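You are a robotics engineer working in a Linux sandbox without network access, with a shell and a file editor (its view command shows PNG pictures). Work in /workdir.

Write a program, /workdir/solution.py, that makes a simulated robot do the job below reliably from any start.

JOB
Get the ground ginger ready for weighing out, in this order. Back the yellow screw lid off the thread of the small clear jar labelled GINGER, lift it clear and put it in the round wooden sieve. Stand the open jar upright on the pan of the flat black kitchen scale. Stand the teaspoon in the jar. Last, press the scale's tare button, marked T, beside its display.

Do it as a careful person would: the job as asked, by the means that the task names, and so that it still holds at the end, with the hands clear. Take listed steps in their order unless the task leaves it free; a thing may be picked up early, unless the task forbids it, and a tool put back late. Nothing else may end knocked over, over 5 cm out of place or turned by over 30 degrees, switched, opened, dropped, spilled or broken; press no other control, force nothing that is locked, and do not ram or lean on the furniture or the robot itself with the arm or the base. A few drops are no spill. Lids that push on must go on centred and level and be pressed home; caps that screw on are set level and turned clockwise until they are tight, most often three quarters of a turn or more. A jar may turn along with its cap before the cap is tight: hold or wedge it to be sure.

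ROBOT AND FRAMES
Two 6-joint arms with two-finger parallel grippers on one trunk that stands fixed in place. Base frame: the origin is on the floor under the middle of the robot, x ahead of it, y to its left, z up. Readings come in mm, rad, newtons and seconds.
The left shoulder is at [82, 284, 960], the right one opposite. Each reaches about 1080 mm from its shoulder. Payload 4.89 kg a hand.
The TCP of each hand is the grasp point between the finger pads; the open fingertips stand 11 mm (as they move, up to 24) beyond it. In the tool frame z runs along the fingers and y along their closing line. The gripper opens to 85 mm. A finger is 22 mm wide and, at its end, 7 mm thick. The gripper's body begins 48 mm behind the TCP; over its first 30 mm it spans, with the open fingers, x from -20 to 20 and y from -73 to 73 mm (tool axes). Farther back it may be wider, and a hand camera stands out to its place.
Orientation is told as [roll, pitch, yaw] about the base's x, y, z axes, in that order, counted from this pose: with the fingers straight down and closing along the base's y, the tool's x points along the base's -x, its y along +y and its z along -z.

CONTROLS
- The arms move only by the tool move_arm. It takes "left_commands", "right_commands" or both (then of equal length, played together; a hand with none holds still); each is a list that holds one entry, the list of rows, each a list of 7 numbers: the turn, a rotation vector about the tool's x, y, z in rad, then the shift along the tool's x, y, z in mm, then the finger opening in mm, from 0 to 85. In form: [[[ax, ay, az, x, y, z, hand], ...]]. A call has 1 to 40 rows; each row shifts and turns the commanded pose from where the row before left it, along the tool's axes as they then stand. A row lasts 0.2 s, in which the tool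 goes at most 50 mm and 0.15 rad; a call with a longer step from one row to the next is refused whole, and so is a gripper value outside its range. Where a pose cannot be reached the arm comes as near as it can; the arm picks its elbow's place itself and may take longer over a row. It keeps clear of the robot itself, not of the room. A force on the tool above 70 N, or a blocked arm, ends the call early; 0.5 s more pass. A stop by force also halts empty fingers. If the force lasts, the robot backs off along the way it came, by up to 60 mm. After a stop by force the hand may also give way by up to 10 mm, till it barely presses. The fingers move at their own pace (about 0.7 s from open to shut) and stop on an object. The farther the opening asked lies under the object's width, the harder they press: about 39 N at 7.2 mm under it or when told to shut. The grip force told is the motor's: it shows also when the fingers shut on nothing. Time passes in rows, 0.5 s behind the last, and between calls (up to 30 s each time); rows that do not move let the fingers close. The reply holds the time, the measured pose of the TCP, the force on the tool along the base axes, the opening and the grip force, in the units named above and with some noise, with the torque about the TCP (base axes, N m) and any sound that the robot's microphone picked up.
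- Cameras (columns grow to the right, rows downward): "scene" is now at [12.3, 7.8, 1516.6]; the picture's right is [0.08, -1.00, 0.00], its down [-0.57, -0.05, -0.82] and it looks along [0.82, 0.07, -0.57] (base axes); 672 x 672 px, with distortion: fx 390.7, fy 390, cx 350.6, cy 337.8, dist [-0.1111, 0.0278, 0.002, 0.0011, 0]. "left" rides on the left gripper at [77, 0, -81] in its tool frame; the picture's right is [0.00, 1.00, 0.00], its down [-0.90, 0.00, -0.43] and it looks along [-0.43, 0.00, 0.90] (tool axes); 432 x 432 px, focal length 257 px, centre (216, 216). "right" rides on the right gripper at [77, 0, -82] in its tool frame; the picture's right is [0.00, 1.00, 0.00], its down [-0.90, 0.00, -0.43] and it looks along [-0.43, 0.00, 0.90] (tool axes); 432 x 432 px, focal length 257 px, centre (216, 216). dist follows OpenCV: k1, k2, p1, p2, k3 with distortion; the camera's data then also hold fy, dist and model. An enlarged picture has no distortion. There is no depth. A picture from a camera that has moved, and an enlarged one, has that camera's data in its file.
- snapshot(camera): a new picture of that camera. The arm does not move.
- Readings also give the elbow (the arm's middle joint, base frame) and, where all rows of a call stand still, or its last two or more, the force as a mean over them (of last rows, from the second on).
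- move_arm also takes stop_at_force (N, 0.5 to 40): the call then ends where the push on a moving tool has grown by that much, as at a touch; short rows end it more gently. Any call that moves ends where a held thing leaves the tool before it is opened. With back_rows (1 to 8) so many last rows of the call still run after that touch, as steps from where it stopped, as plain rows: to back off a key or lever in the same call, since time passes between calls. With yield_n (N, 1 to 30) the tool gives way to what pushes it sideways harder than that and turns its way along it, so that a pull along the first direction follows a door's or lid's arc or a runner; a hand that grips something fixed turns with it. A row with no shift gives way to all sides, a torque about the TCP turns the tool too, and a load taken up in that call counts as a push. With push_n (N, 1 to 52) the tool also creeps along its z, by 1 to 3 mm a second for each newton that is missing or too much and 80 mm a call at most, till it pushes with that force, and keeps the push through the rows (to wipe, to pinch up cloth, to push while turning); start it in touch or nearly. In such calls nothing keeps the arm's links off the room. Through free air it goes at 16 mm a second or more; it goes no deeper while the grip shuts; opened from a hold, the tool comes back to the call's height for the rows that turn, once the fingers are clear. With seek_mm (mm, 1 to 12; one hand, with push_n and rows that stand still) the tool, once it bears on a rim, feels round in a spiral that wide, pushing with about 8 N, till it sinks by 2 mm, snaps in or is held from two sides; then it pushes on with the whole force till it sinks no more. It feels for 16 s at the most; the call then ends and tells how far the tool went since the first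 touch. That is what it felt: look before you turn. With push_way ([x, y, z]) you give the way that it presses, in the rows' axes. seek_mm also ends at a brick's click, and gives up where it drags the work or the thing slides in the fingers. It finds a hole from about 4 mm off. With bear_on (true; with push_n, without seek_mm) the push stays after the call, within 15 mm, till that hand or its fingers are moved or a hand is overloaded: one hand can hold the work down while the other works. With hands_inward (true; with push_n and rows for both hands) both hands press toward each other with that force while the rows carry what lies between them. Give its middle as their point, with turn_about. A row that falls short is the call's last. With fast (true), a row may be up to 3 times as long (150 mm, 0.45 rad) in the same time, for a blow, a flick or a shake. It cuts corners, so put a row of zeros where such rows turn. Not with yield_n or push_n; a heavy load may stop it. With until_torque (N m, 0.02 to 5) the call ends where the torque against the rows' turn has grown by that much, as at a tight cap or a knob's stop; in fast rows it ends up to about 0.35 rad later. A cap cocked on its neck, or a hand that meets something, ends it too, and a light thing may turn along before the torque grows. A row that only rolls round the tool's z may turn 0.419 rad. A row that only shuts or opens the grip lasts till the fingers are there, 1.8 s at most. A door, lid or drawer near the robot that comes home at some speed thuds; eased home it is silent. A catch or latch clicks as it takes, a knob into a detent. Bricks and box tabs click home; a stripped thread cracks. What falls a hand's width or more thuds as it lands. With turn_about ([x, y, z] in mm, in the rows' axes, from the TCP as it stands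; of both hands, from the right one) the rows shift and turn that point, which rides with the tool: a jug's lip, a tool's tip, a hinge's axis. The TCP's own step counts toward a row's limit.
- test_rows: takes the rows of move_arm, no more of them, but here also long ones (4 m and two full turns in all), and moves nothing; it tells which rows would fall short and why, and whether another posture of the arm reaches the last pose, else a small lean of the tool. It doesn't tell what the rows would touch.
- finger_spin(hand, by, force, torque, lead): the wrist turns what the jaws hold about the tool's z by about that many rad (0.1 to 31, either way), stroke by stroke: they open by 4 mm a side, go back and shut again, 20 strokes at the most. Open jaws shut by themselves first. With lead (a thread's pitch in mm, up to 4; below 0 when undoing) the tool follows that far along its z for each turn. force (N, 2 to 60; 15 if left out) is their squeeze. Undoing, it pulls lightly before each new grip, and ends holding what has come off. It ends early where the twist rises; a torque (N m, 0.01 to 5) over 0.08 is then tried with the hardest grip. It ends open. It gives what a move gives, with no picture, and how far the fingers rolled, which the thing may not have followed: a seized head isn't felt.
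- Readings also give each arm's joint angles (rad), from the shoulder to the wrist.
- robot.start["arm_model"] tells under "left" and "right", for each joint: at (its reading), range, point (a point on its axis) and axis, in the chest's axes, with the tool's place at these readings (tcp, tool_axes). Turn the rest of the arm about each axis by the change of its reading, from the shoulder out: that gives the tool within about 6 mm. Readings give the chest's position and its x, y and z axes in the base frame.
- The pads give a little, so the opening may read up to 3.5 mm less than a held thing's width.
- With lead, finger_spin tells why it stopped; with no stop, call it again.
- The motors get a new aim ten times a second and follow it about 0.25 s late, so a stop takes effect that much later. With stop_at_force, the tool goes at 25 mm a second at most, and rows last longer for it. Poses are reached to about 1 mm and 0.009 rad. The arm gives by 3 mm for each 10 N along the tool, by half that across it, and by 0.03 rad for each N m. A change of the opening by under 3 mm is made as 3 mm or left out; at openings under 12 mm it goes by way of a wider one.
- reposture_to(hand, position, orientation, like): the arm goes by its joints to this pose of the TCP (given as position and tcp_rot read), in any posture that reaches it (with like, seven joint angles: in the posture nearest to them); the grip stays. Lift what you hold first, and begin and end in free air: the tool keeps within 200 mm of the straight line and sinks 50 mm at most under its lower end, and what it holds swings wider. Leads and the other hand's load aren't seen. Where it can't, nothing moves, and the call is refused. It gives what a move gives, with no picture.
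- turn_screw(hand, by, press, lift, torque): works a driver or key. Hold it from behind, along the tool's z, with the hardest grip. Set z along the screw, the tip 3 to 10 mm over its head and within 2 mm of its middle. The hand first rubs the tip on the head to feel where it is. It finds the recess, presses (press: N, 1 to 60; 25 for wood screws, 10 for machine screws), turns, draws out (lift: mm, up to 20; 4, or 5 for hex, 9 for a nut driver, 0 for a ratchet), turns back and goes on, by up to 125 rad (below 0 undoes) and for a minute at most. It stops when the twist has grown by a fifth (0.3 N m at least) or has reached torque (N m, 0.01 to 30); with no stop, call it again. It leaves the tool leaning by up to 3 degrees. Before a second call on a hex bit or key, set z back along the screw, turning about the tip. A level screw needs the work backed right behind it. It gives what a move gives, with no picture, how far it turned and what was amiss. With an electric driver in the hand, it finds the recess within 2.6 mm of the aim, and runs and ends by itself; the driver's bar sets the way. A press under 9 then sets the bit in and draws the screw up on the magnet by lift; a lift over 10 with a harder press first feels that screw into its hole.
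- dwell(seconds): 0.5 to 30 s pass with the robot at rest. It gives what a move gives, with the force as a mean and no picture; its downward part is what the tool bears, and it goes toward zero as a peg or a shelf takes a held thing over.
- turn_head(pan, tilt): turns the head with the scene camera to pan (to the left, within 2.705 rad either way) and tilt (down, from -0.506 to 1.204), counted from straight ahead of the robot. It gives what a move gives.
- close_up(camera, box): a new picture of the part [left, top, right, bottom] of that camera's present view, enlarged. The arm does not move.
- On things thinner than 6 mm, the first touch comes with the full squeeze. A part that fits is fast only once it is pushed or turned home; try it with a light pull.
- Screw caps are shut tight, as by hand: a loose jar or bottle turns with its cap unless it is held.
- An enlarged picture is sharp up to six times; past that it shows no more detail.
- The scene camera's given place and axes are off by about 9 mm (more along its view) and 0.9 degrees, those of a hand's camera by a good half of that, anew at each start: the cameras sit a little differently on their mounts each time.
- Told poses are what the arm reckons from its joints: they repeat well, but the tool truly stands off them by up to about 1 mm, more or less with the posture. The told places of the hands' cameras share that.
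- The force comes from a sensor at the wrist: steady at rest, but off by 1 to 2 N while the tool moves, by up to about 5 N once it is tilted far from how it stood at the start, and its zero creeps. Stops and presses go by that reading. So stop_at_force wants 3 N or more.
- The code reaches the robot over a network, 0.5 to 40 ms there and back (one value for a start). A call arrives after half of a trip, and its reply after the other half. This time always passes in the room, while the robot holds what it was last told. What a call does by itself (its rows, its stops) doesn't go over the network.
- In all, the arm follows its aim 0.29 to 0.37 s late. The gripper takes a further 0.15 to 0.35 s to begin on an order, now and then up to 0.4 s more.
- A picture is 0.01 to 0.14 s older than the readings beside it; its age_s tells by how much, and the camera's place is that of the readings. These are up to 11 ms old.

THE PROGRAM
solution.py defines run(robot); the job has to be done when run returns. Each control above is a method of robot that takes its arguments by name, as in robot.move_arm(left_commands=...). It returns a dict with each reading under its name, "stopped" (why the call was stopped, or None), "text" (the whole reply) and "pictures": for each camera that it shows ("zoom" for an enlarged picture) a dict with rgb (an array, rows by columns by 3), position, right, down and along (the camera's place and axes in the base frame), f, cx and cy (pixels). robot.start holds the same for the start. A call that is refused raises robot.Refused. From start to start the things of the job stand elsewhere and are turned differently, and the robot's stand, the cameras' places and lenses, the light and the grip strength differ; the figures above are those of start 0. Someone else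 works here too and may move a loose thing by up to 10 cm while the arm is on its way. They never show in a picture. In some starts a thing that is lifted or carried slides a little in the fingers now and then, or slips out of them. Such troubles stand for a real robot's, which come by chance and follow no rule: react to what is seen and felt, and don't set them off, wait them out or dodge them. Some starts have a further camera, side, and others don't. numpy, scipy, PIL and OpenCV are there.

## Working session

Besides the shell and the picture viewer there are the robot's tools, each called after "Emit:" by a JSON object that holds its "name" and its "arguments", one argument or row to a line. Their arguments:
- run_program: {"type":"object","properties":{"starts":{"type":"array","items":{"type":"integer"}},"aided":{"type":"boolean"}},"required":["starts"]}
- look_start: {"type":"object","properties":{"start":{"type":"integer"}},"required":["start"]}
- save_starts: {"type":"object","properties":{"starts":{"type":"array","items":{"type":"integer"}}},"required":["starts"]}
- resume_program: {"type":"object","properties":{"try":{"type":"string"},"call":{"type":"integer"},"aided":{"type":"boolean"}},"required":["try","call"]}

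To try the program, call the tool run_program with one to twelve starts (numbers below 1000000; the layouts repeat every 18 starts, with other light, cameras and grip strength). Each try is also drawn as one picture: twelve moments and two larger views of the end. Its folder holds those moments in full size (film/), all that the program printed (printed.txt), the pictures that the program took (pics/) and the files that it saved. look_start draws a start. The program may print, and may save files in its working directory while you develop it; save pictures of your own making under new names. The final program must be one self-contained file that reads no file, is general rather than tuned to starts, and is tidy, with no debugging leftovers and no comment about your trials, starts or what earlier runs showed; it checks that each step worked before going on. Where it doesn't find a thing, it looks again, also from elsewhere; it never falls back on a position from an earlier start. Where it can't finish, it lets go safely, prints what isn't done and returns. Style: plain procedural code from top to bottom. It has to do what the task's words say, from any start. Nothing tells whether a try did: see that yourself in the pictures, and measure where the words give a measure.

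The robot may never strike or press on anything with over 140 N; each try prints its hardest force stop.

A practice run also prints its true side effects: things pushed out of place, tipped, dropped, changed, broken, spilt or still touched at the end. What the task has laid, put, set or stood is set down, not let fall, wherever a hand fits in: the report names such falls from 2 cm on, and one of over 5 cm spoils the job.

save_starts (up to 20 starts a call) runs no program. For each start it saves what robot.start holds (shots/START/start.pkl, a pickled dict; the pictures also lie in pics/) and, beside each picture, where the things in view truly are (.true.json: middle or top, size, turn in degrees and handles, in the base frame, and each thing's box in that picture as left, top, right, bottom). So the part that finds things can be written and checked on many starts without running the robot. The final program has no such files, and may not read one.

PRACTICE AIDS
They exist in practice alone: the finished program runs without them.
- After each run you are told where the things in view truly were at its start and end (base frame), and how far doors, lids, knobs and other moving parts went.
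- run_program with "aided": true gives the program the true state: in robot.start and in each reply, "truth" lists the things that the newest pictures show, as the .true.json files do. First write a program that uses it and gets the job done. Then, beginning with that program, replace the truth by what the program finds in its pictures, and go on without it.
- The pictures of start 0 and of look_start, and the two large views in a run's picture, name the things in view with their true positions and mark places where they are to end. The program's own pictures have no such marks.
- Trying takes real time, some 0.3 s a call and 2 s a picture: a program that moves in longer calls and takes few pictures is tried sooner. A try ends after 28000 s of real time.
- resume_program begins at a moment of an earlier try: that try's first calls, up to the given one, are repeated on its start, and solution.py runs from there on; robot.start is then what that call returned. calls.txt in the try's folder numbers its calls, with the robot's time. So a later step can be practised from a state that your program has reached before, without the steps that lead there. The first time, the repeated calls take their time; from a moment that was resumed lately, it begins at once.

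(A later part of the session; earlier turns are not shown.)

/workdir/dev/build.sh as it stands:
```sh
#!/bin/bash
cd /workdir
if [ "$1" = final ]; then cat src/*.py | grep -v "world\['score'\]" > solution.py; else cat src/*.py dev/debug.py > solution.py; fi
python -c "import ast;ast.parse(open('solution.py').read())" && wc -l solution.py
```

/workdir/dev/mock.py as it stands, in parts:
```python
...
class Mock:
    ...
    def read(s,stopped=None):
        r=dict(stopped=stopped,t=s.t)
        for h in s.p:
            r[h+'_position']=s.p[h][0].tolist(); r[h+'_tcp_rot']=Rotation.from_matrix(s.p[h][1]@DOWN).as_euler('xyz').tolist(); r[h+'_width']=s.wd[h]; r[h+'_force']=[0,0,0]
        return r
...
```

Emit:
{"name": "run_program", "arguments": {
  "starts": [100,105,109,110,111,112,113],
  "aided": true
}}

```text
start 100: the program ran to its end; ended at 276 s after 164 calls; force stops 0; side effects: none; picture: runs/022_start100/film.png
truly, at the start (base frame, mm): ginger jar middle [838.0, 72.0, 950.0], turned -69.0 degrees; screw lid of the ginger jar middle [838.0, 72.0, 996.0], turned -69.0 degrees; drum sieve middle [930.0, 230.0, 931.0], turned 0.0 degrees; kitchen scale pan top [768.0, -150.0, 918.0], turned -90.0 degrees; teaspoon middle [672.0, 78.0, 907.0], turned 139.0 degrees; phone stand middle [-1437.0, 1667.0, 895.0], turned 57.0 degrees; kitchen scale tare button middle [664.0, -205.0, 919.0], slid to -0.0 (shut 0.0, open 2.0); sponge middle [650.0, 230.0, 916.0]
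truly, at the end (base frame, mm): ginger jar middle [767.0, -149.0, 968.0], turned -89.0 degrees; screw lid of the ginger jar middle [929.0, 231.0, 923.0], turned -121.0 degrees; drum sieve middle [930.0, 230.0, 931.0], turned 0.0 degrees; kitchen scale pan top [768.0, -150.0, 918.0], turned -90.0 degrees; teaspoon middle [777.0, -161.0, 995.0], turned 132.0 degrees; phone stand middle [-1437.0, 1667.0, 895.0], turned 57.0 degrees; kitchen scale tare button middle [664.0, -205.0, 919.0], slid to -0.0 (shut 0.0, open 2.0); batch card middle [650.0, 420.0, 901.0], turned -88.0 degrees; sponge middle [650.0, 230.0, 916.0]; mug middle [680.0, -430.0, 947.0], turned -160.0 degrees; rubber stamp middle [820.0, 370.0, 939.0], turned -80.0 degrees; ink pad middle [634.0, 610.0, 906.0], turned 0.0 degrees; kitchen scale middle [750.0, -150.0, 909.0], turned -90.0 degrees; desk fan vanes middle [915.0, 563.0, 1165.0], turned to 0.0 degrees (shut 0.0, open 180.0); lid of the ink pad middle [706.0, 610.0, 905.0], turned to 180.0 degrees (shut 0.0, open 180.0)
truly, parts that move: kitchen scale tare button slides from 0 (shut) to 2 (open) mm: -0 at the start, -0 to 1.6 on the way, -0 at the end; desk fan vanes turns from 0 (shut) to 180 (open) degrees: 0 at the start, 0 to 0 on the way, 0 at the end; lid of the ink pad turns from 0 (shut) to 180 (open) degrees: 180 at the start, 180 to 180 on the way, 180 at the end; desk fan speed dial turns from 0 (shut) to 120 (open) degrees: 0 at the start, 0 to 0 on the way, 0 at the end
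inject ('drop', 'lay_lid_in_sieve', 0, 1.0)
Done: find the things.
Done: unscrew the lid.
Done: put the lid in the sieve.
Done: stand the jar on the scale.
Done: stand the spoon in the jar.
Done: press the tare button.

start 105: the program ran to its end; ended at 297 s after 175 calls; force stops 0; side effects: none; picture: runs/022_start105/film.png
truly, at the start (base frame, mm): ginger jar middle [776.0, 303.0, 950.0], turned -64.0 degrees; screw lid of the ginger jar middle [776.0, 303.0, 996.0], turned -64.0 degrees; drum sieve middle [930.0, 330.0, 931.0], turned 0.0 degrees; kitchen scale pan top [768.0, -50.0, 918.0], turned -90.0 degrees; teaspoon middle [594.0, 129.0, 907.0], turned 110.0 degrees; phone stand middle [-1302.0, 1819.0, 895.0], turned 31.0 degrees; kitchen scale tare button middle [664.0, -105.0, 919.0], slid to -0.0 (shut 0.0, open 2.0); sponge middle [650.0, 330.0, 916.0]; batch card middle [650.0, 520.0, 901.0], turned -88.0 degrees
truly, at the end (base frame, mm): ginger jar middle [786.0, -54.0, 968.0], turned -77.0 degrees; screw lid of the ginger jar middle [933.0, 330.0, 923.0], turned -177.0 degrees; drum sieve middle [930.0, 330.0, 931.0], turned 0.0 degrees; kitchen scale pan top [768.0, -50.0, 918.0], turned -90.0 degrees; teaspoon middle [798.0, -65.0, 995.0], turned 152.0 degrees; phone stand middle [-1302.0, 1819.0, 895.0], turned 31.0 degrees; kitchen scale tare button middle [664.0, -105.0, 919.0], slid to -0.0 (shut 0.0, open 2.0); sponge middle [650.0, 330.0, 916.0]; mug middle [680.0, -330.0, 947.0], turned -160.0 degrees; batch card middle [650.0, 520.0, 901.0], turned -88.0 degrees; rubber stamp middle [820.0, 470.0, 939.0], turned -80.0 degrees; kitchen scale middle [750.0, -50.0, 909.0], turned -90.0 degrees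; ink pad middle [634.0, 710.0, 906.0], turned 0.0 degrees
truly, parts that move: kitchen scale tare button slides from 0 (shut) to 2 (open) mm: -0 at the start, -0 to 1.6 on the way, -0 at the end; kettle lid turns from 0 (shut) to 82 (open) degrees: -0 at the start, -0 to -0 on the way, -0 at the end; desk fan vanes turns from 0 (shut) to 180 (open) degrees: 0 at the start, 0 to 0 on the way, 0 at the end; desk fan speed dial turns from 0 (shut) to 120 (open) degrees: 0 at the start, 0 to 0 on the way, 0 at the end; left cupboard door turns from 0 (shut) to 108 (open) degrees: 0 at the start, 0 to 0 on the way, 0 at the end; second drawer slides from 0 (shut) to 455 (open) mm: 0 at the start, 0 to 0 on the way, 0 at the end
inject ('drop', 'lower_spoon_into_jar', -1, 0.88)
Done: find the things.
Done: unscrew the lid.
Done: put the lid in the sieve.
Done: stand the jar on the scale.
Done: stand the spoon in the jar.
Done: press the tare button.

start 109: the program ran to its end; ended at 250 s after 147 calls; force stops 0; side effects: none; picture: runs/022_start109/film.png
truly, at the start (base frame, mm): ginger jar middle [800.0, 111.0, 950.0], turned -102.0 degrees; screw lid of the ginger jar middle [800.0, 111.0, 996.0], turned -102.0 degrees; drum sieve middle [894.0, 320.0, 931.0], turned 6.0 degrees; kitchen scale pan top [768.0, -50.0, 918.0], turned -90.0 degrees; teaspoon middle [671.0, 130.0, 907.0], turned -116.0 degrees; phone stand middle [-1422.0, 1569.0, 895.0], turned -147.0 degrees; kitchen scale tare button middle [664.0, -105.0, 919.0], slid to -0.0 (shut 0.0, open 2.0); sponge middle [650.0, 330.0, 916.0]; mug middle [680.0, -330.0, 947.0], turned -160.0 degrees; kitchen scale middle [750.0, -50.0, 909.0], turned -90.0 degrees; batch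 card middle [650.0, 520.0, 901.0], turned -88.0 degrees
truly, at the end (base frame, mm): ginger jar middle [768.0, -52.0, 968.0], turned -114.0 degrees; screw lid of the ginger jar middle [895.0, 319.0, 923.0], turned -130.0 degrees; drum sieve middle [894.0, 320.0, 931.0], turned 6.0 degrees; kitchen scale pan top [768.0, -50.0, 918.0], turned -90.0 degrees; teaspoon middle [783.0, -55.0, 991.0], turned 169.0 degrees; phone stand middle [-1422.0, 1569.0, 895.0], turned -147.0 degrees; kitchen scale tare button middle [664.0, -105.0, 919.0], slid to -0.0 (shut 0.0, open 2.0); sponge middle [650.0, 330.0, 916.0]; mug middle [680.0, -330.0, 947.0], turned -160.0 degrees; batch card middle [650.0, 520.0, 901.0], turned -88.0 degrees; rubber stamp middle [820.0, 470.0, 939.0], turned -80.0 degrees; kitchen scale middle [750.0, -50.0, 909.0], turned -90.0 degrees; ink pad middle [634.0, 710.0, 906.0], turned 0.0 degrees
truly, parts that move: kitchen scale tare button slides from 0 (shut) to 2 (open) mm: -0 at the start, -0 to 1.7 on the way, -0 at the end; kettle lid turns from 0 (shut) to 82 (open) degrees: -0 at the start, -0 to -0 on the way, -0 at the end; desk fan vanes turns from 0 (shut) to 180 (open) degrees: 0 at the start, 0 to 0 on the way, 0 at the end; top drawer slides from 0 (shut) to 455 (open) mm: 0 at the start, 0 to 0 on the way, 0 at the end; second drawer slides from 0 (shut) to 455 (open) mm: 0 at the start, 0 to 0 on the way, 0 at the end
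inject ('drop', 'lower_lid_into_sieve', 0, 0.65)
Done: find the things.
Done: unscrew the lid.
Done: put the lid in the sieve.
Done: stand the jar on the scale.
Done: stand the spoon in the jar.
Done: press the tare button.

start 110: the program ran to its end; ended at 242 s after 136 calls; force stops 0; side effects: none; picture: runs/022_start110/film.png
truly, at the start (base frame, mm): ginger jar middle [821.0, 183.0, 950.0], turned 77.0 degrees; screw lid of the ginger jar middle [821.0, 183.0, 996.0], turned 77.0 degrees; drum sieve middle [997.0, 291.0, 931.0], turned 169.0 degrees; kitchen scale pan top [768.0, -100.0, 918.0], turned -90.0 degrees; teaspoon middle [683.0, 131.0, 907.0], turned 119.0 degrees; phone stand middle [-1426.0, 1536.0, 895.0], turned 2.0 degrees; kitchen scale tare button middle [664.0, -155.0, 919.0], slid to -0.0 (shut 0.0, open 2.0); sponge middle [650.0, 280.0, 916.0]; kitchen scale middle [750.0, -100.0, 909.0], turned -90.0 degrees; batch card middle [650.0, 470.0, 901.0], turned -88.0 degrees; mug middle [680.0, -380.0, 947.0], turned -160.0 degrees
truly, at the end (base frame, mm): ginger jar middle [770.0, -101.0, 968.0], turned 81.0 degrees; screw lid of the ginger jar middle [996.0, 289.0, 923.0], turned 33.0 degrees; drum sieve middle [997.0, 291.0, 931.0], turned 169.0 degrees; kitchen scale pan top [768.0, -100.0, 918.0], turned -90.0 degrees; teaspoon middle [783.0, -97.0, 992.0], turned -165.0 degrees; phone stand middle [-1426.0, 1536.0, 895.0], turned 2.0 degrees; kitchen scale tare button middle [664.0, -155.0, 919.0], slid to -0.0 (shut 0.0, open 2.0); sponge middle [650.0, 280.0, 916.0]; mug middle [680.0, -380.0, 947.0], turned -160.0 degrees; batch card middle [650.0, 470.0, 901.0], turned -88.0 degrees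; rubber stamp middle [820.0, 420.0, 939.0], turned -80.0 degrees; ink pad middle [634.0, 660.0, 906.0], turned 0.0 degrees; kitchen scale middle [750.0, -100.0, 909.0], turned -90.0 degrees; desk fan vanes middle [915.0, 613.0, 1165.0], turned to 0.0 degrees (shut 0.0, open 180.0); lid of the ink pad middle [706.0, 660.0, 905.0], turned to 180.0 degrees (shut 0.0, open 180.0)
truly, parts that move: kitchen scale tare button slides from 0 (shut) to 2 (open) mm: -0 at the start, -0 to 1.6 on the way, -0 at the end; desk fan vanes turns from 0 (shut) to 180 (open) degrees: 0 at the start, 0 to 0 on the way, 0 at the end; lid of the ink pad turns from 0 (shut) to 180 (open) degrees: 180 at the start, 180 to 180 on the way, 180 at the end; desk fan speed dial turns from 0 (shut) to 120 (open) degrees: 0 at the start, 0 to 0 on the way, 0 at the end
inject ('drop', 'lay_lid_in_sieve', 0, 1.0)
Done: find the things.
Done: unscrew the lid.
Done: put the lid in the sieve.
Done: stand the jar on the scale.
Done: stand the spoon in the jar.
Done: press the tare button.

start 111: the program ran to its end; ended at 253 s after 152 calls; force stops 0; side effects: none; picture: runs/022_start111/film.png
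truly, at the start (base frame, mm): ginger jar middle [765.0, 198.0, 950.0], turned -93.0 degrees; screw lid of the ginger jar middle [765.0, 198.0, 996.0], turned -93.0 degrees; drum sieve middle [988.0, 250.0, 931.0], turned -6.0 degrees; kitchen scale pan top [768.0, -150.0, 918.0], turned -90.0 degrees; teaspoon middle [740.0, 1.0, 907.0], turned 36.0 degrees; phone stand middle [-1510.0, 1580.0, 895.0], turned -174.0 degrees; kitchen scale tare button middle [664.0, -205.0, 919.0], slid to -0.0 (shut 0.0, open 2.0); sponge middle [650.0, 230.0, 916.0]; batch card middle [650.0, 420.0, 901.0], turned -88.0 degrees; rubber stamp middle [820.0, 370.0, 939.0], turned -80.0 degrees
truly, at the end (base frame, mm): ginger jar middle [765.0, -151.0, 968.0], turned -123.0 degrees; screw lid of the ginger jar middle [991.0, 251.0, 923.0], turned 40.0 degrees; drum sieve middle [987.0, 250.0, 931.0], turned -6.0 degrees; kitchen scale pan top [768.0, -150.0, 918.0], turned -90.0 degrees; teaspoon middle [773.0, -161.0, 992.0], turned 131.0 degrees; phone stand middle [-1510.0, 1580.0, 895.0], turned -174.0 degrees; kitchen scale tare button middle [664.0, -205.0, 919.0], slid to -0.0 (shut 0.0, open 2.0); batch card middle [650.0, 420.0, 901.0], turned -88.0 degrees; sponge middle [650.0, 230.0, 916.0]; mug middle [680.0, -430.0, 947.0], turned -160.0 degrees; rubber stamp middle [820.0, 370.0, 939.0], turned -80.0 degrees; ink pad middle [634.0, 610.0, 906.0], turned 0.0 degrees; kitchen scale middle [750.0, -150.0, 909.0], turned -90.0 degrees; desk fan vanes middle [915.0, 563.0, 1165.0], turned to 0.0 degrees (shut 0.0, open 180.0); lid of the ink pad middle [706.0, 610.0, 905.0], turned to 180.0 degrees (shut 0.0, open 180.0)
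truly, parts that move: kitchen scale tare button slides from 0 (shut) to 2 (open) mm: -0 at the start, -0 to 1.6 on the way, -0 at the end; desk fan vanes turns from 0 (shut) to 180 (open) degrees: 0 at the start, 0 to 0 on the way, 0 at the end; lid of the ink pad turns from 0 (shut) to 180 (open) degrees: 180 at the start, 180 to 180 on the way, 180 at the end; desk fan speed dial turns from 0 (shut) to 120 (open) degrees: 0 at the start, 0 to 0 on the way, 0 at the end; left cupboard door turns from 0 (shut) to 108 (open) degrees: 0 at the start, 0 to 0 on the way, 0 at the end
inject ('drop', 'lower_lid_into_sieve', 0, 0.1)
Done: find the things.
Done: unscrew the lid.
Done: put the lid in the sieve.
Done: stand the jar on the scale.
Done: stand the spoon in the jar.
Done: press the tare button.

start 112: the program ran to its end; ended at 256 s after 154 calls; force stops 0; side effects: none; picture: runs/022_start112/film.png
truly, at the start (base frame, mm): ginger jar middle [843.0, 136.0, 950.0], turned 70.0 degrees; screw lid of the ginger jar middle [843.0, 136.0, 996.0], turned 70.0 degrees; drum sieve middle [930.0, 330.0, 931.0], turned 0.0 degrees; kitchen scale pan top [768.0, -50.0, 918.0], turned -90.0 degrees; teaspoon middle [615.0, 138.0, 907.0], turned 74.0 degrees; phone stand middle [-1489.0, 1615.0, 895.0], turned 8.0 degrees; kitchen scale tare button middle [664.0, -105.0, 919.0], slid to -0.0 (shut 0.0, open 2.0); kitchen scale middle [750.0, -50.0, 909.0], turned -90.0 degrees; mug middle [680.0, -330.0, 947.0], turned -160.0 degrees
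truly, at the end (base frame, mm): ginger jar middle [766.0, -53.0, 968.0], turned 63.0 degrees; screw lid of the ginger jar middle [933.0, 331.0, 923.0], turned 27.0 degrees; drum sieve middle [930.0, 330.0, 931.0], turned 0.0 degrees; kitchen scale pan top [768.0, -50.0, 918.0], turned -90.0 degrees; teaspoon middle [756.0, -64.0, 991.0], turned 77.0 degrees; phone stand middle [-1489.0, 1615.0, 895.0], turned 8.0 degrees; kitchen scale tare button middle [664.0, -105.0, 919.0], slid to -0.0 (shut 0.0, open 2.0); sponge middle [650.0, 330.0, 916.0]; mug middle [680.0, -330.0, 947.0], turned -160.0 degrees; batch card middle [650.0, 520.0, 901.0], turned -88.0 degrees; rubber stamp middle [820.0, 470.0, 939.0], turned -80.0 degrees; kitchen scale middle [750.0, -50.0, 909.0], turned -90.0 degrees; ink pad middle [634.0, 710.0, 906.0], turned 0.0 degrees
truly, parts that move: kitchen scale tare button slides from 0 (shut) to 2 (open) mm: -0 at the start, -0 to 1.6 on the way, -0 at the end; kettle lid turns from 0 (shut) to 82 (open) degrees: -0 at the start, -0 to -0 on the way, -0 at the end; desk fan vanes turns from 0 (shut) to 180 (open) degrees: 0 at the start, 0 to 0 on the way, 0 at the end; left cupboard door turns from 0 (shut) to 108 (open) degrees: 0 at the start, 0 to 0 on the way, 0 at the end
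inject ('drop', 'lay_lid_in_sieve', 0, 0.5)
Done: find the things.
Done: unscrew the lid.
Done: put the lid in the sieve.
Done: stand the jar on the scale.
Done: stand the spoon in the jar.
Done: press the tare button.

start 113: the program ran to its end; ended at 286 s after 166 calls; force stops 0; side effects: none; picture: runs/022_start113/film.png
truly, at the start (base frame, mm): ginger jar middle [832.0, 81.0, 950.0], turned -123.0 degrees; screw lid of the ginger jar middle [832.0, 81.0, 996.0], turned -123.0 degrees; drum sieve middle [930.0, 230.0, 931.0], turned 0.0 degrees; kitchen scale pan top [768.0, -150.0, 918.0], turned -90.0 degrees; teaspoon middle [617.0, 27.0, 907.0], turned 121.0 degrees; kitchen scale tare button middle [664.0, -205.0, 919.0], slid to -0.0 (shut 0.0, open 2.0); sponge middle [650.0, 230.0, 916.0]
truly, at the end (base frame, mm): ginger jar middle [768.0, -150.0, 968.0], turned -137.0 degrees; screw lid of the ginger jar middle [931.0, 231.0, 923.0], turned 104.0 degrees; drum sieve middle [930.0, 230.0, 931.0], turned 0.0 degrees; kitchen scale pan top [768.0, -150.0, 918.0], turned -90.0 degrees; teaspoon middle [777.0, -160.0, 993.0], turned 138.0 degrees; kitchen scale tare button middle [664.0, -205.0, 919.0], slid to -0.0 (shut 0.0, open 2.0); batch card middle [650.0, 420.0, 901.0], turned -88.0 degrees; sponge middle [650.0, 230.0, 916.0]; mug middle [680.0, -430.0, 947.0], turned -160.0 degrees; rubber stamp middle [820.0, 370.0, 939.0], turned -80.0 degrees; ink pad middle [634.0, 610.0, 906.0], turned 0.0 degrees; kitchen scale middle [750.0, -150.0, 909.0], turned -90.0 degrees; desk fan vanes middle [915.0, 563.0, 1165.0], turned to 0.0 degrees (shut 0.0, open 180.0); lid of the ink pad middle [706.0, 610.0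, 905.0], turned to 180.0 degrees (shut 0.0, open 180.0)
truly, parts that move: kitchen scale tare button slides from 0 (shut) to 2 (open) mm: -0 at the start, -0 to 1.6 on the way, -0 at the end; desk fan vanes turns from 0 (shut) to 180 (open) degrees: 0 at the start, 0 to 0 on the way, 0 at the end; lid of the ink pad turns from 0 (shut) to 180 (open) degrees: 180 at the start, 180 to 180 on the way, 180 at the end; desk fan speed dial turns from 0 (shut) to 120 (open) degrees: 0 at the start, 0 to 0 on the way, 0 at the end; top drawer slides from 0 (shut) to 455 (open) mm: 0 at the start, 0 to 0 on the way, 0 at the end; second drawer slides from 0 (shut) to 455 (open) mm: 0 at the start, 0 to 0 on the way, 0 at the end; left cupboard door turns from 0 (shut) to 108 (open) degrees: 0 at the start, 0 to 0 on the way, 0 at the end
inject ('drop', 'lower_lid_into_sieve', 0, 0.15)
Done: find the things.
Done: unscrew the lid.
Done: put the lid in the sieve.
Done: stand the jar on the scale.
Done: stand the spoon in the jar.
Done: press the tare button.
```

```bash
cd /workdir; for s in 100 110 111 112 113; do echo == $s; grep "INJECTED" -A26 runs/022_start$s/debug.txt | grep -v "choose\|move<travel\|find sieve" | cut -c1-150 | head -14; done; echo == 105;  grep "INJECTED" -A70 runs/022_start105/debug.txt | grep -v "choose\|move<travel" | cut -c1-150 | head -30
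```

```text
== 100
 67  108.2 INJECTED drop [ 776.5  107.2 1043. ]
 68  108.2 L send<move<lay_lid_in_sieve [ 776.5  107.2 1043. ] F [0.  0.  0.2] w 0.0 the held thing left the tool
 69  112.2 L send<grip<let_go [ 776.5  107.2 1043. ] F [-0.1  0.2  0.2] w 85.2 
 70  114.0 L send<move<let_go [ 776.1  107.3 1102.8] F [-0.1 -0.1 -0.2] w 85.2 
 71  115.3    find lid left [776.1 107.6 103. ] 0.34 1.00 true [778.0, 109.0, 1003.0] tilt 0 err 2.4
 73  117.8 L send<move<unscrew_lid [ 776.4  107.2 1007.2] F [-0.4 -0.3  0.5] w 85.2 
 74  120.2 L send<grip<shut_on [ 776.1  107.5 1008.2] F [0.1 2.3 1.9] w 69.6 
 75  122.3 L send<move<unscrew_lid [ 776.   107.3 1025.1] F [ 0.1 -0.5 -0.2] w 69.6 
 76  125.3 L send<move<lay_lid_in_sieve [ 776.1  107.1 1043.4] F [-0.1 -0.2 -0.2] w 69.6 
 79  128.0 L send<move<close_in [ 909.9  224.  1032. ] F [0.3 0.1 0.9] w 69.6 
 81  130.1 L send<move<close_in [ 915.3  225.7 1003.2] F [0.  0.  0.7] w 69.6 
 83  131.9 L send<move<set_down [926.5 229.3 939.8] F [0.1 0.  0.3] w 69.6 
 84  136.0 L send<move<set_down [926.6 229.6 935.1] F [-0.3  0.   0.9] w 69.6 stopped in row 5 (left hand): the force on the tool changed by as much a
 85  137.4 L send<grip<let_go [926.6 229.6 935. ] F [-0.1  0.1  0.5] w 80.0 
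== 110
 53   92.7 INJECTED drop [ 821.2  181.5 1043. ]
 54   92.7 L send<move<lay_lid_in_sieve [ 821.2  181.5 1043. ] F [-0.2 -0.1 -0.6] w 0.0 the held thing left the tool
 55   97.0 L send<grip<let_go [ 821.2  181.4 1043. ] F [ 0.6 -0.3 -0.7] w 85.2 
 56   98.9 L send<move<let_go [ 821.3  182.4 1103.5] F [ 0.7  0.5 -1. ] w 85.2 
 57  100.1    find lid left [821.4 179.3 103. ] 0.42 1.00 true [822.0, 182.0, 1005.0] tilt 0 err 2.8
 59  102.7 L send<move<unscrew_lid [ 821.8  178.7 1008.1] F [ 0.2  0.2 -0.7] w 85.2 
 60  105.1 L send<grip<shut_on [ 821.5  180.6 1008.7] F [-0.8  2.9  1.8] w 69.6 
 61  107.2 L send<move<unscrew_lid [ 821.2  180.  1011.5] F [ 0.8  0.1 -0.2] w 69.6 stopped in row 6 (left hand): the force on the tool changed by as 
 62  108.9 L send<grip<unscrew_lid [ 821.8  179.1 1011.5] F [ 0.  -0.1 -0.2] w 80.0 
 63  110.2 L send<move<unscrew_lid [ 820.8  178.7 1007.7] F [-0.2 -0.1 -0.9] w 80.0 
 64  111.0 L send<grip<shut_on [ 821.1  179.7 1008.3] F [-0.3  1.6  0.7] w 69.2 
 65  112.9 L send<move<unscrew_lid [ 821.5  179.2 1008.5] F [ 0.3 -0.5  0.4] w 69.2 
 66  115.1 L send<move<unscrew_lid [ 821.2  179.  1025.9] F [-0.5  0.3 -0.6] w 69.2 
 67  118.1 L send<move<lay_lid_in_sieve [ 821.5  179.  1043.7] F [ 0.1 -0.3 -1.4] w 69.2 
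== 111
 52   93.7 INJECTED drop [ 781.7  198.2 1045.6]
 54   97.8 L send<grip<let_go [ 781.7  198.2 1045.6] F [-0.2 -0.6 -0.3] w 85.3 
 55   99.7 L send<move<let_go [ 779.3  197.6 1105.6] F [ 0.1 -0.3 -1. ] w 85.3 
 56  100.9    find lid left [863.1 202.3  14. ] 0.94 1.00 true [863.0, 202.0, 907.0] tilt 180 err 0.3
 57  100.9 R send<grip<let_go [761.3 194.2 954.1] F [-1.  -1.1  2.8] w 85.3 
 58  102.7 R send<move<let_go [690.  104.3 989.7] F [-1.   0.3  3.2] w 85.3 
 61  109.8    find lid left [861.8 202.   14. ] 0.54 0.54 true [863.0, 202.0, 907.0] tilt 180 err 1.2
 62  109.8 L send<move<close_in [862.7 202.1 975.1] F [-0.2  0.  -0.3] w 85.3 
 63  112.0    find lid left None 0.46 0.50 true [863.0, 202.0, 907.0] tilt 180
 64  112.0 L send<move<close_in [ 862.8  202.2 1009.4] F [-0.2 -0.3 -0.2] w 85.3 
 66  114.8    find lid left [862.8 202.1  14. ] 0.81 0.98 true [863.0, 202.0, 907.0] tilt 180 err 0.2
 68  116.9    find lid left [861.6 201.8  14. ] 0.58 0.55 true [863.0, 202.0, 907.0] tilt 180 err 1.4
 69  116.9 L send<move<close_in [861.9 201.6 976.1] F [0.3 0.  0.7] w 85.3 
 70  119.0 L send<move<close_in [861.4 201.8 945.1] F [ 0.3 -0.2  0.5] w 85.3 
== 112
 51   94.2 INJECTED drop [ 844.5  136.7 1034.6]
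 52   94.2 L send<move<lay_lid_in_sieve [ 844.5  136.7 1034.6] F [-0.2  0.  -0.3] w 0.0 the held thing left the tool
 53   98.6 L send<grip<let_go [ 844.5  136.7 1034.6] F [ 0.  -0.3 -0.1] w 85.1 
 54  100.5 L send<move<let_go [ 844.3  136.  1095.4] F [-0.3 -0.4 -0.3] w 85.1 
 55  101.8    find lid left [841.6 135.  103. ] 0.38 1.00 true [844.0, 135.0, 1000.0] tilt 1 err 2.4
 57  104.5 L send<move<unscrew_lid [ 841.2  135.2 1008. ] F [-0.1  0.3  0.9] w 85.1 
 58  107.0 L send<grip<shut_on [ 841.2  135.6 1007.6] F [-0.6  0.5  0.9] w 68.8 
 59  108.9 L send<move<unscrew_lid [ 841.5  134.5 1025.1] F [-0.3  0.1 -0.1] w 68.8 
 60  112.0 L send<move<lay_lid_in_sieve [ 841.3  134.6 1043.2] F [ 0.3  0.3 -0.3] w 68.8 
 63  114.9 L send<move<close_in [ 909.   320.3 1031.8] F [-0.5  0.2  0.9] w 68.8 
 65  117.1 L send<move<close_in [ 914.8  324.3 1003.8] F [-0.4  0.1  0.5] w 68.8 
 67  119.1 L send<move<set_down [927.2 329.9 940.8] F [-0.1 -0.2  1. ] w 68.8 
 68  123.3 L send<move<set_down [927.2 329.9 936.2] F [0.  0.4 1.8] w 68.8 stopped in row 4 (left hand): the force on the tool changed by as much as w
 69  124.6 L send<grip<let_go [927.2 329.9 936.2] F [-0.2  0.1  1. ] w 80.5 
== 113
 69  116.5 INJECTED drop [ 797.1  120.1 1046.2]
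 71  120.8 L send<grip<let_go [ 797.1  120.1 1046.2] F [-0.2  0.6 -0.3] w 85.0 
 72  122.7 L send<move<let_go [ 795.1  118.6 1106.1] F [ 0.4  0.5 -0.4] w 85.0 
 73  124.2    find lid left [833.7 154.1  14. ] 0.82 0.89 true [833.0, 153.0, 907.0] tilt 180 err 1.3
 74  124.2 R send<grip<let_go [779.4 102.7 956.9] F [ 1.  -1.6 -0.5] w 84.7 
 75  125.8 R send<move<let_go [686.6  35.6 993.5] F [ 1.  -1.5 -0.2] w 84.7 
 78  133.0    find lid left None 0.24 0.51 true [833.0, 153.0, 907.0] tilt 180
 79  133.0 L send<move<close_in [ 833.1  154.  1010.7] F [0.1 0.6 0.2] w 85.0 
 81  135.7    find lid left [833.5 153.4  14. ] 0.80 1.00 true [833.0, 153.0, 907.0] tilt 180 err 0.6
 83  137.8 L send<move<close_in [833.2 153.6 974.7] F [0.6 0.6 0.5] w 85.0 
 84  140.0 L send<move<close_in [834.  153.6 945.3] F [0.2 1.  0.4] w 85.0 
 85  141.8 L send<move<pick_up_lid [833.4 153.4 920.3] F [0.4 0.3 0.3] w 85.0 
 86  143.9 L send<grip<shut_on [833.5 153.4 920.5] F [0.4 0.4 0.1] w 69.6 
 87  146.1 L send<move<lay_lid_in_sieve [833.5 153.2 937.7] F [0.5 1.4 0.2] w 69.6 
== 105
111  176.2 INJECTED drop [ 735.   -20.4 1135.9]
114  185.8    handle 0.17
115  185.8 L send<grip<stand_spoon_in_jar [ 558.5  379.6 1201.6] F [ 0.3  1.1 -1.2] w 85.2 
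117  190.8    find spoon left [718.9 -72.2  78.5] 0.82 0.63 true [719.0, -71.0, 925.0] tilt 13 err 1.2
118  190.8 L send<grip<pick_up_spoon [ 703.9  -30.1 1135.4] F [-0.2  1.4 -0.9] w 30.4 
122  200.2    find spoon left [718.5 -73.   78.6] 0.85 0.69 true [719.0, -71.0, 925.0] tilt 13 err 2.1
123  200.2 L send<move<close_in [ 711.1  -87.2 1003.8] F [-0.5  1.2 -0.3] w 30.4 
124  204.2    find spoon left [718.7 -68.5  79.7] 0.86 0.69 true [719.0, -71.0, 925.0] tilt 13 err 2.5
125  204.2 L send<move<close_in [714.1 -77.7 979.5] F [-0.9  0.9 -0.6] w 30.4 
126  207.9    find spoon left [718.4 -69.1  78.1] 0.82 0.62 true [719.0, -71.0, 925.0] tilt 13 err 2.0
127  207.9 L send<move<close_in [715.1 -72.5 958.3] F [-0.7  0.9 -0.6] w 30.4 
128  211.3    find spoon left [718.8 -69.   79.6] 0.73 0.39 true [719.0, -71.0, 925.0] tilt 13 err 2.0
129  211.3 L send<move<pick_up_spoon [717.8 -70.2 943.1] F [-0.8  1.4  3.8] w 30.4 
130  215.4 L send<grip<pick_up_spoon [717.3 -70.1 943.9] F [-3.6  2.2  5. ] w 6.0 
131  216.8 L send<move<pick_up_spoon [717.4 -69.9 981.7] F [-0.6  1.2 -1.5] w 6.0 
135  223.8 L send<move<set_down [756.3 171.9 928. ] F [-1.1  0.8  0. ] w 6.0 
136  226.1 L send<move<set_down [756.6 172.  926. ] F [-1.3  0.9  1.2] w 6.0 stopped in row 3 (left hand): the force on the tool changed by as much as
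137  227.2 L send<grip<let_go [756.6 172.  925.9] F [-1.2  1.1  0.1] w 30.0 
138  228.5 L send<move<let_go [ 760.7  150.2 1012.8] F [-1.   1.1 -0.8] w 30.0 
140  231.5    find spoon left [756.4 171.  100.6] 0.87 0.80 true [755.0, 171.0, 907.0] tilt 0 err 1.4
141  231.5 L send<move<close_in [765.4 124.1 983.5] F [-1.4  1.6 -0.5] w 30.0 
142  233.9    find spoon left [756.4 169.9 100.3] 0.88 0.81 true [755.0, 171.0, 907.0] tilt 0 err 1.8
143  233.9 L send<move<close_in [762.9 132.1 959.1] F [-1.5  1.5 -0.1] w 30.0 
144  236.3    find spoon left [755.5 171.9  99.9] 0.89 0.83 true [755.0, 171.0, 907.0] tilt 0 err 1.0
145  236.3 L send<move<close_in [760.8 145.  940.3] F [-1.2  1.2 -0.2] w 30.0 
146  238.5    find spoon left [756.2 169.6 100.2] 0.86 0.78 true [755.0, 171.0, 907.0] tilt 0 err 1.8
147  238.5 L send<move<pick_up_spoon [760.7 146.  926. ] F [-1.4  1.6  0.9] w 30.0 stopped in row 9 (left hand): the force on the tool changed by as m
148  241.7 L send<grip<pick_up_spoon [760.5 145.7 926.4] F [-1.6  1.3  1.4] w 7.6 
149  242.9 L send<move<pick_up_spoon [761.3 146.  966.1] F [-1.5  1.9 -0.9] w 7.6 
152  249.2    likeness 0.09
```

```bash
cd /workdir; rm -rf src_021; dev/build.sh final; cp solution.py dev/final_a.py; awk 'length>120' solution.py; python - <<'E'
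import ast,re,collections
s=open('solution.py').read(); t=ast.parse(s)
names=collections.Counter(re.findall(r'[A-Za-z_]\w*',s))
for n in ast.walk(t):
    if isinstance(n,ast.FunctionDef):
        if names[n.name]<2: print('unused function',n.name)
        st={x.id for x in ast.walk(n) if isinstance(x,ast.Name) and isinstance(x.ctx,ast.Store)}|{a.arg for a in n.args.args}
        ld={x.id for x in ast.walk(n) if isinstance(x,ast.Name) and isinstance(x.ctx,ast.Load)}
        if st-ld-{'_'}: print(n.name,st-ld-{'_'})
for n in t.body:
    if isinstance(n,ast.Assign):
        for x in ast.walk(n):
            if isinstance(x,ast.Name) and isinstance(x.ctx,ast.Store) and names[x.id]<2: print('unused',x.id)
print([w for w in ('truth','open(','pickle','score\'','debug','import os') if w in s])
E
grep -n "#" solution.py | grep -v -- "-----" | cut -c1-150
```

```text
1370 solution.py
unused function run
[]
16:# Sizes of the things; heights count from what they stand on.
21:PAN, DISPLAY, BUTTON = (18, 0), (-86, 0), (-86, -55)  # from the scale's middle: towards its back, to its left
22:SPOON_PINCH, SPOON_NECK = -13, 5  # places to hold the spoon, from its middle towards its bowl
25:# The arms.
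28:FINGER_HALF = 11  # half a finger's width
29:FINGER_BALLS = 12  # so many of the balls that cover a hand belong to its fingers
30:CAMERA_PLACE, CAMERA_ALONG = np.array([77.0, 0.0, -81.0]), np.array([-0.43, 0.0, 0.9])  # in the tool frame
31:WRIST_UP = [0.1, 0.1, 0.0, 1.7, -0.5, -1.57, 0.0]  # a posture that keeps the right wrist above a level tool
32:STROKE = 60  # how far the left hand turns the lid with each grip
35:AREA = (500, 1220, -450, 800)  # the part of the room that is searched: x from, to, y from, to
37:DOWN = np.diag([-1.0, 1.0, -1.0])  # the tool's axes with its fingers straight down
38:ASIDE = np.array([300.0, 700.0, 1300.0]), DOWN  # stands in for the left hand where it will have made way
40:now = {}  # the latest readings
41:world = {}  # what has been found so far
42:loads = {}  # for a hand that holds something, balls that cover it (tool frame)
43:opening = {}  # the opening that each hand was last told
44:gripped = {}  # the opening at which each hand's fingers then stopped
45:hidden = {}  # for a thing, how near the hand had come when it could no longer be made out
46:camera_fix = {}  # each hand camera's shift and turn on its mount
901:        if name == 'lid':  # from here on the jar only hides things, or passes for them
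1060:    if world['lid'][2] == LID_TOP:  # back on the jar, it may have caught the thread
1098:    if pose('left')[0][2] > goal[0][2] + 22:  # it rests on the rim
1276:    if pose('left')[0][2] > goal[0][2] + 25:  # it has met the rim
1354:    world['counter'] = 900.0  # a worktop's usual height, until it is measured
```

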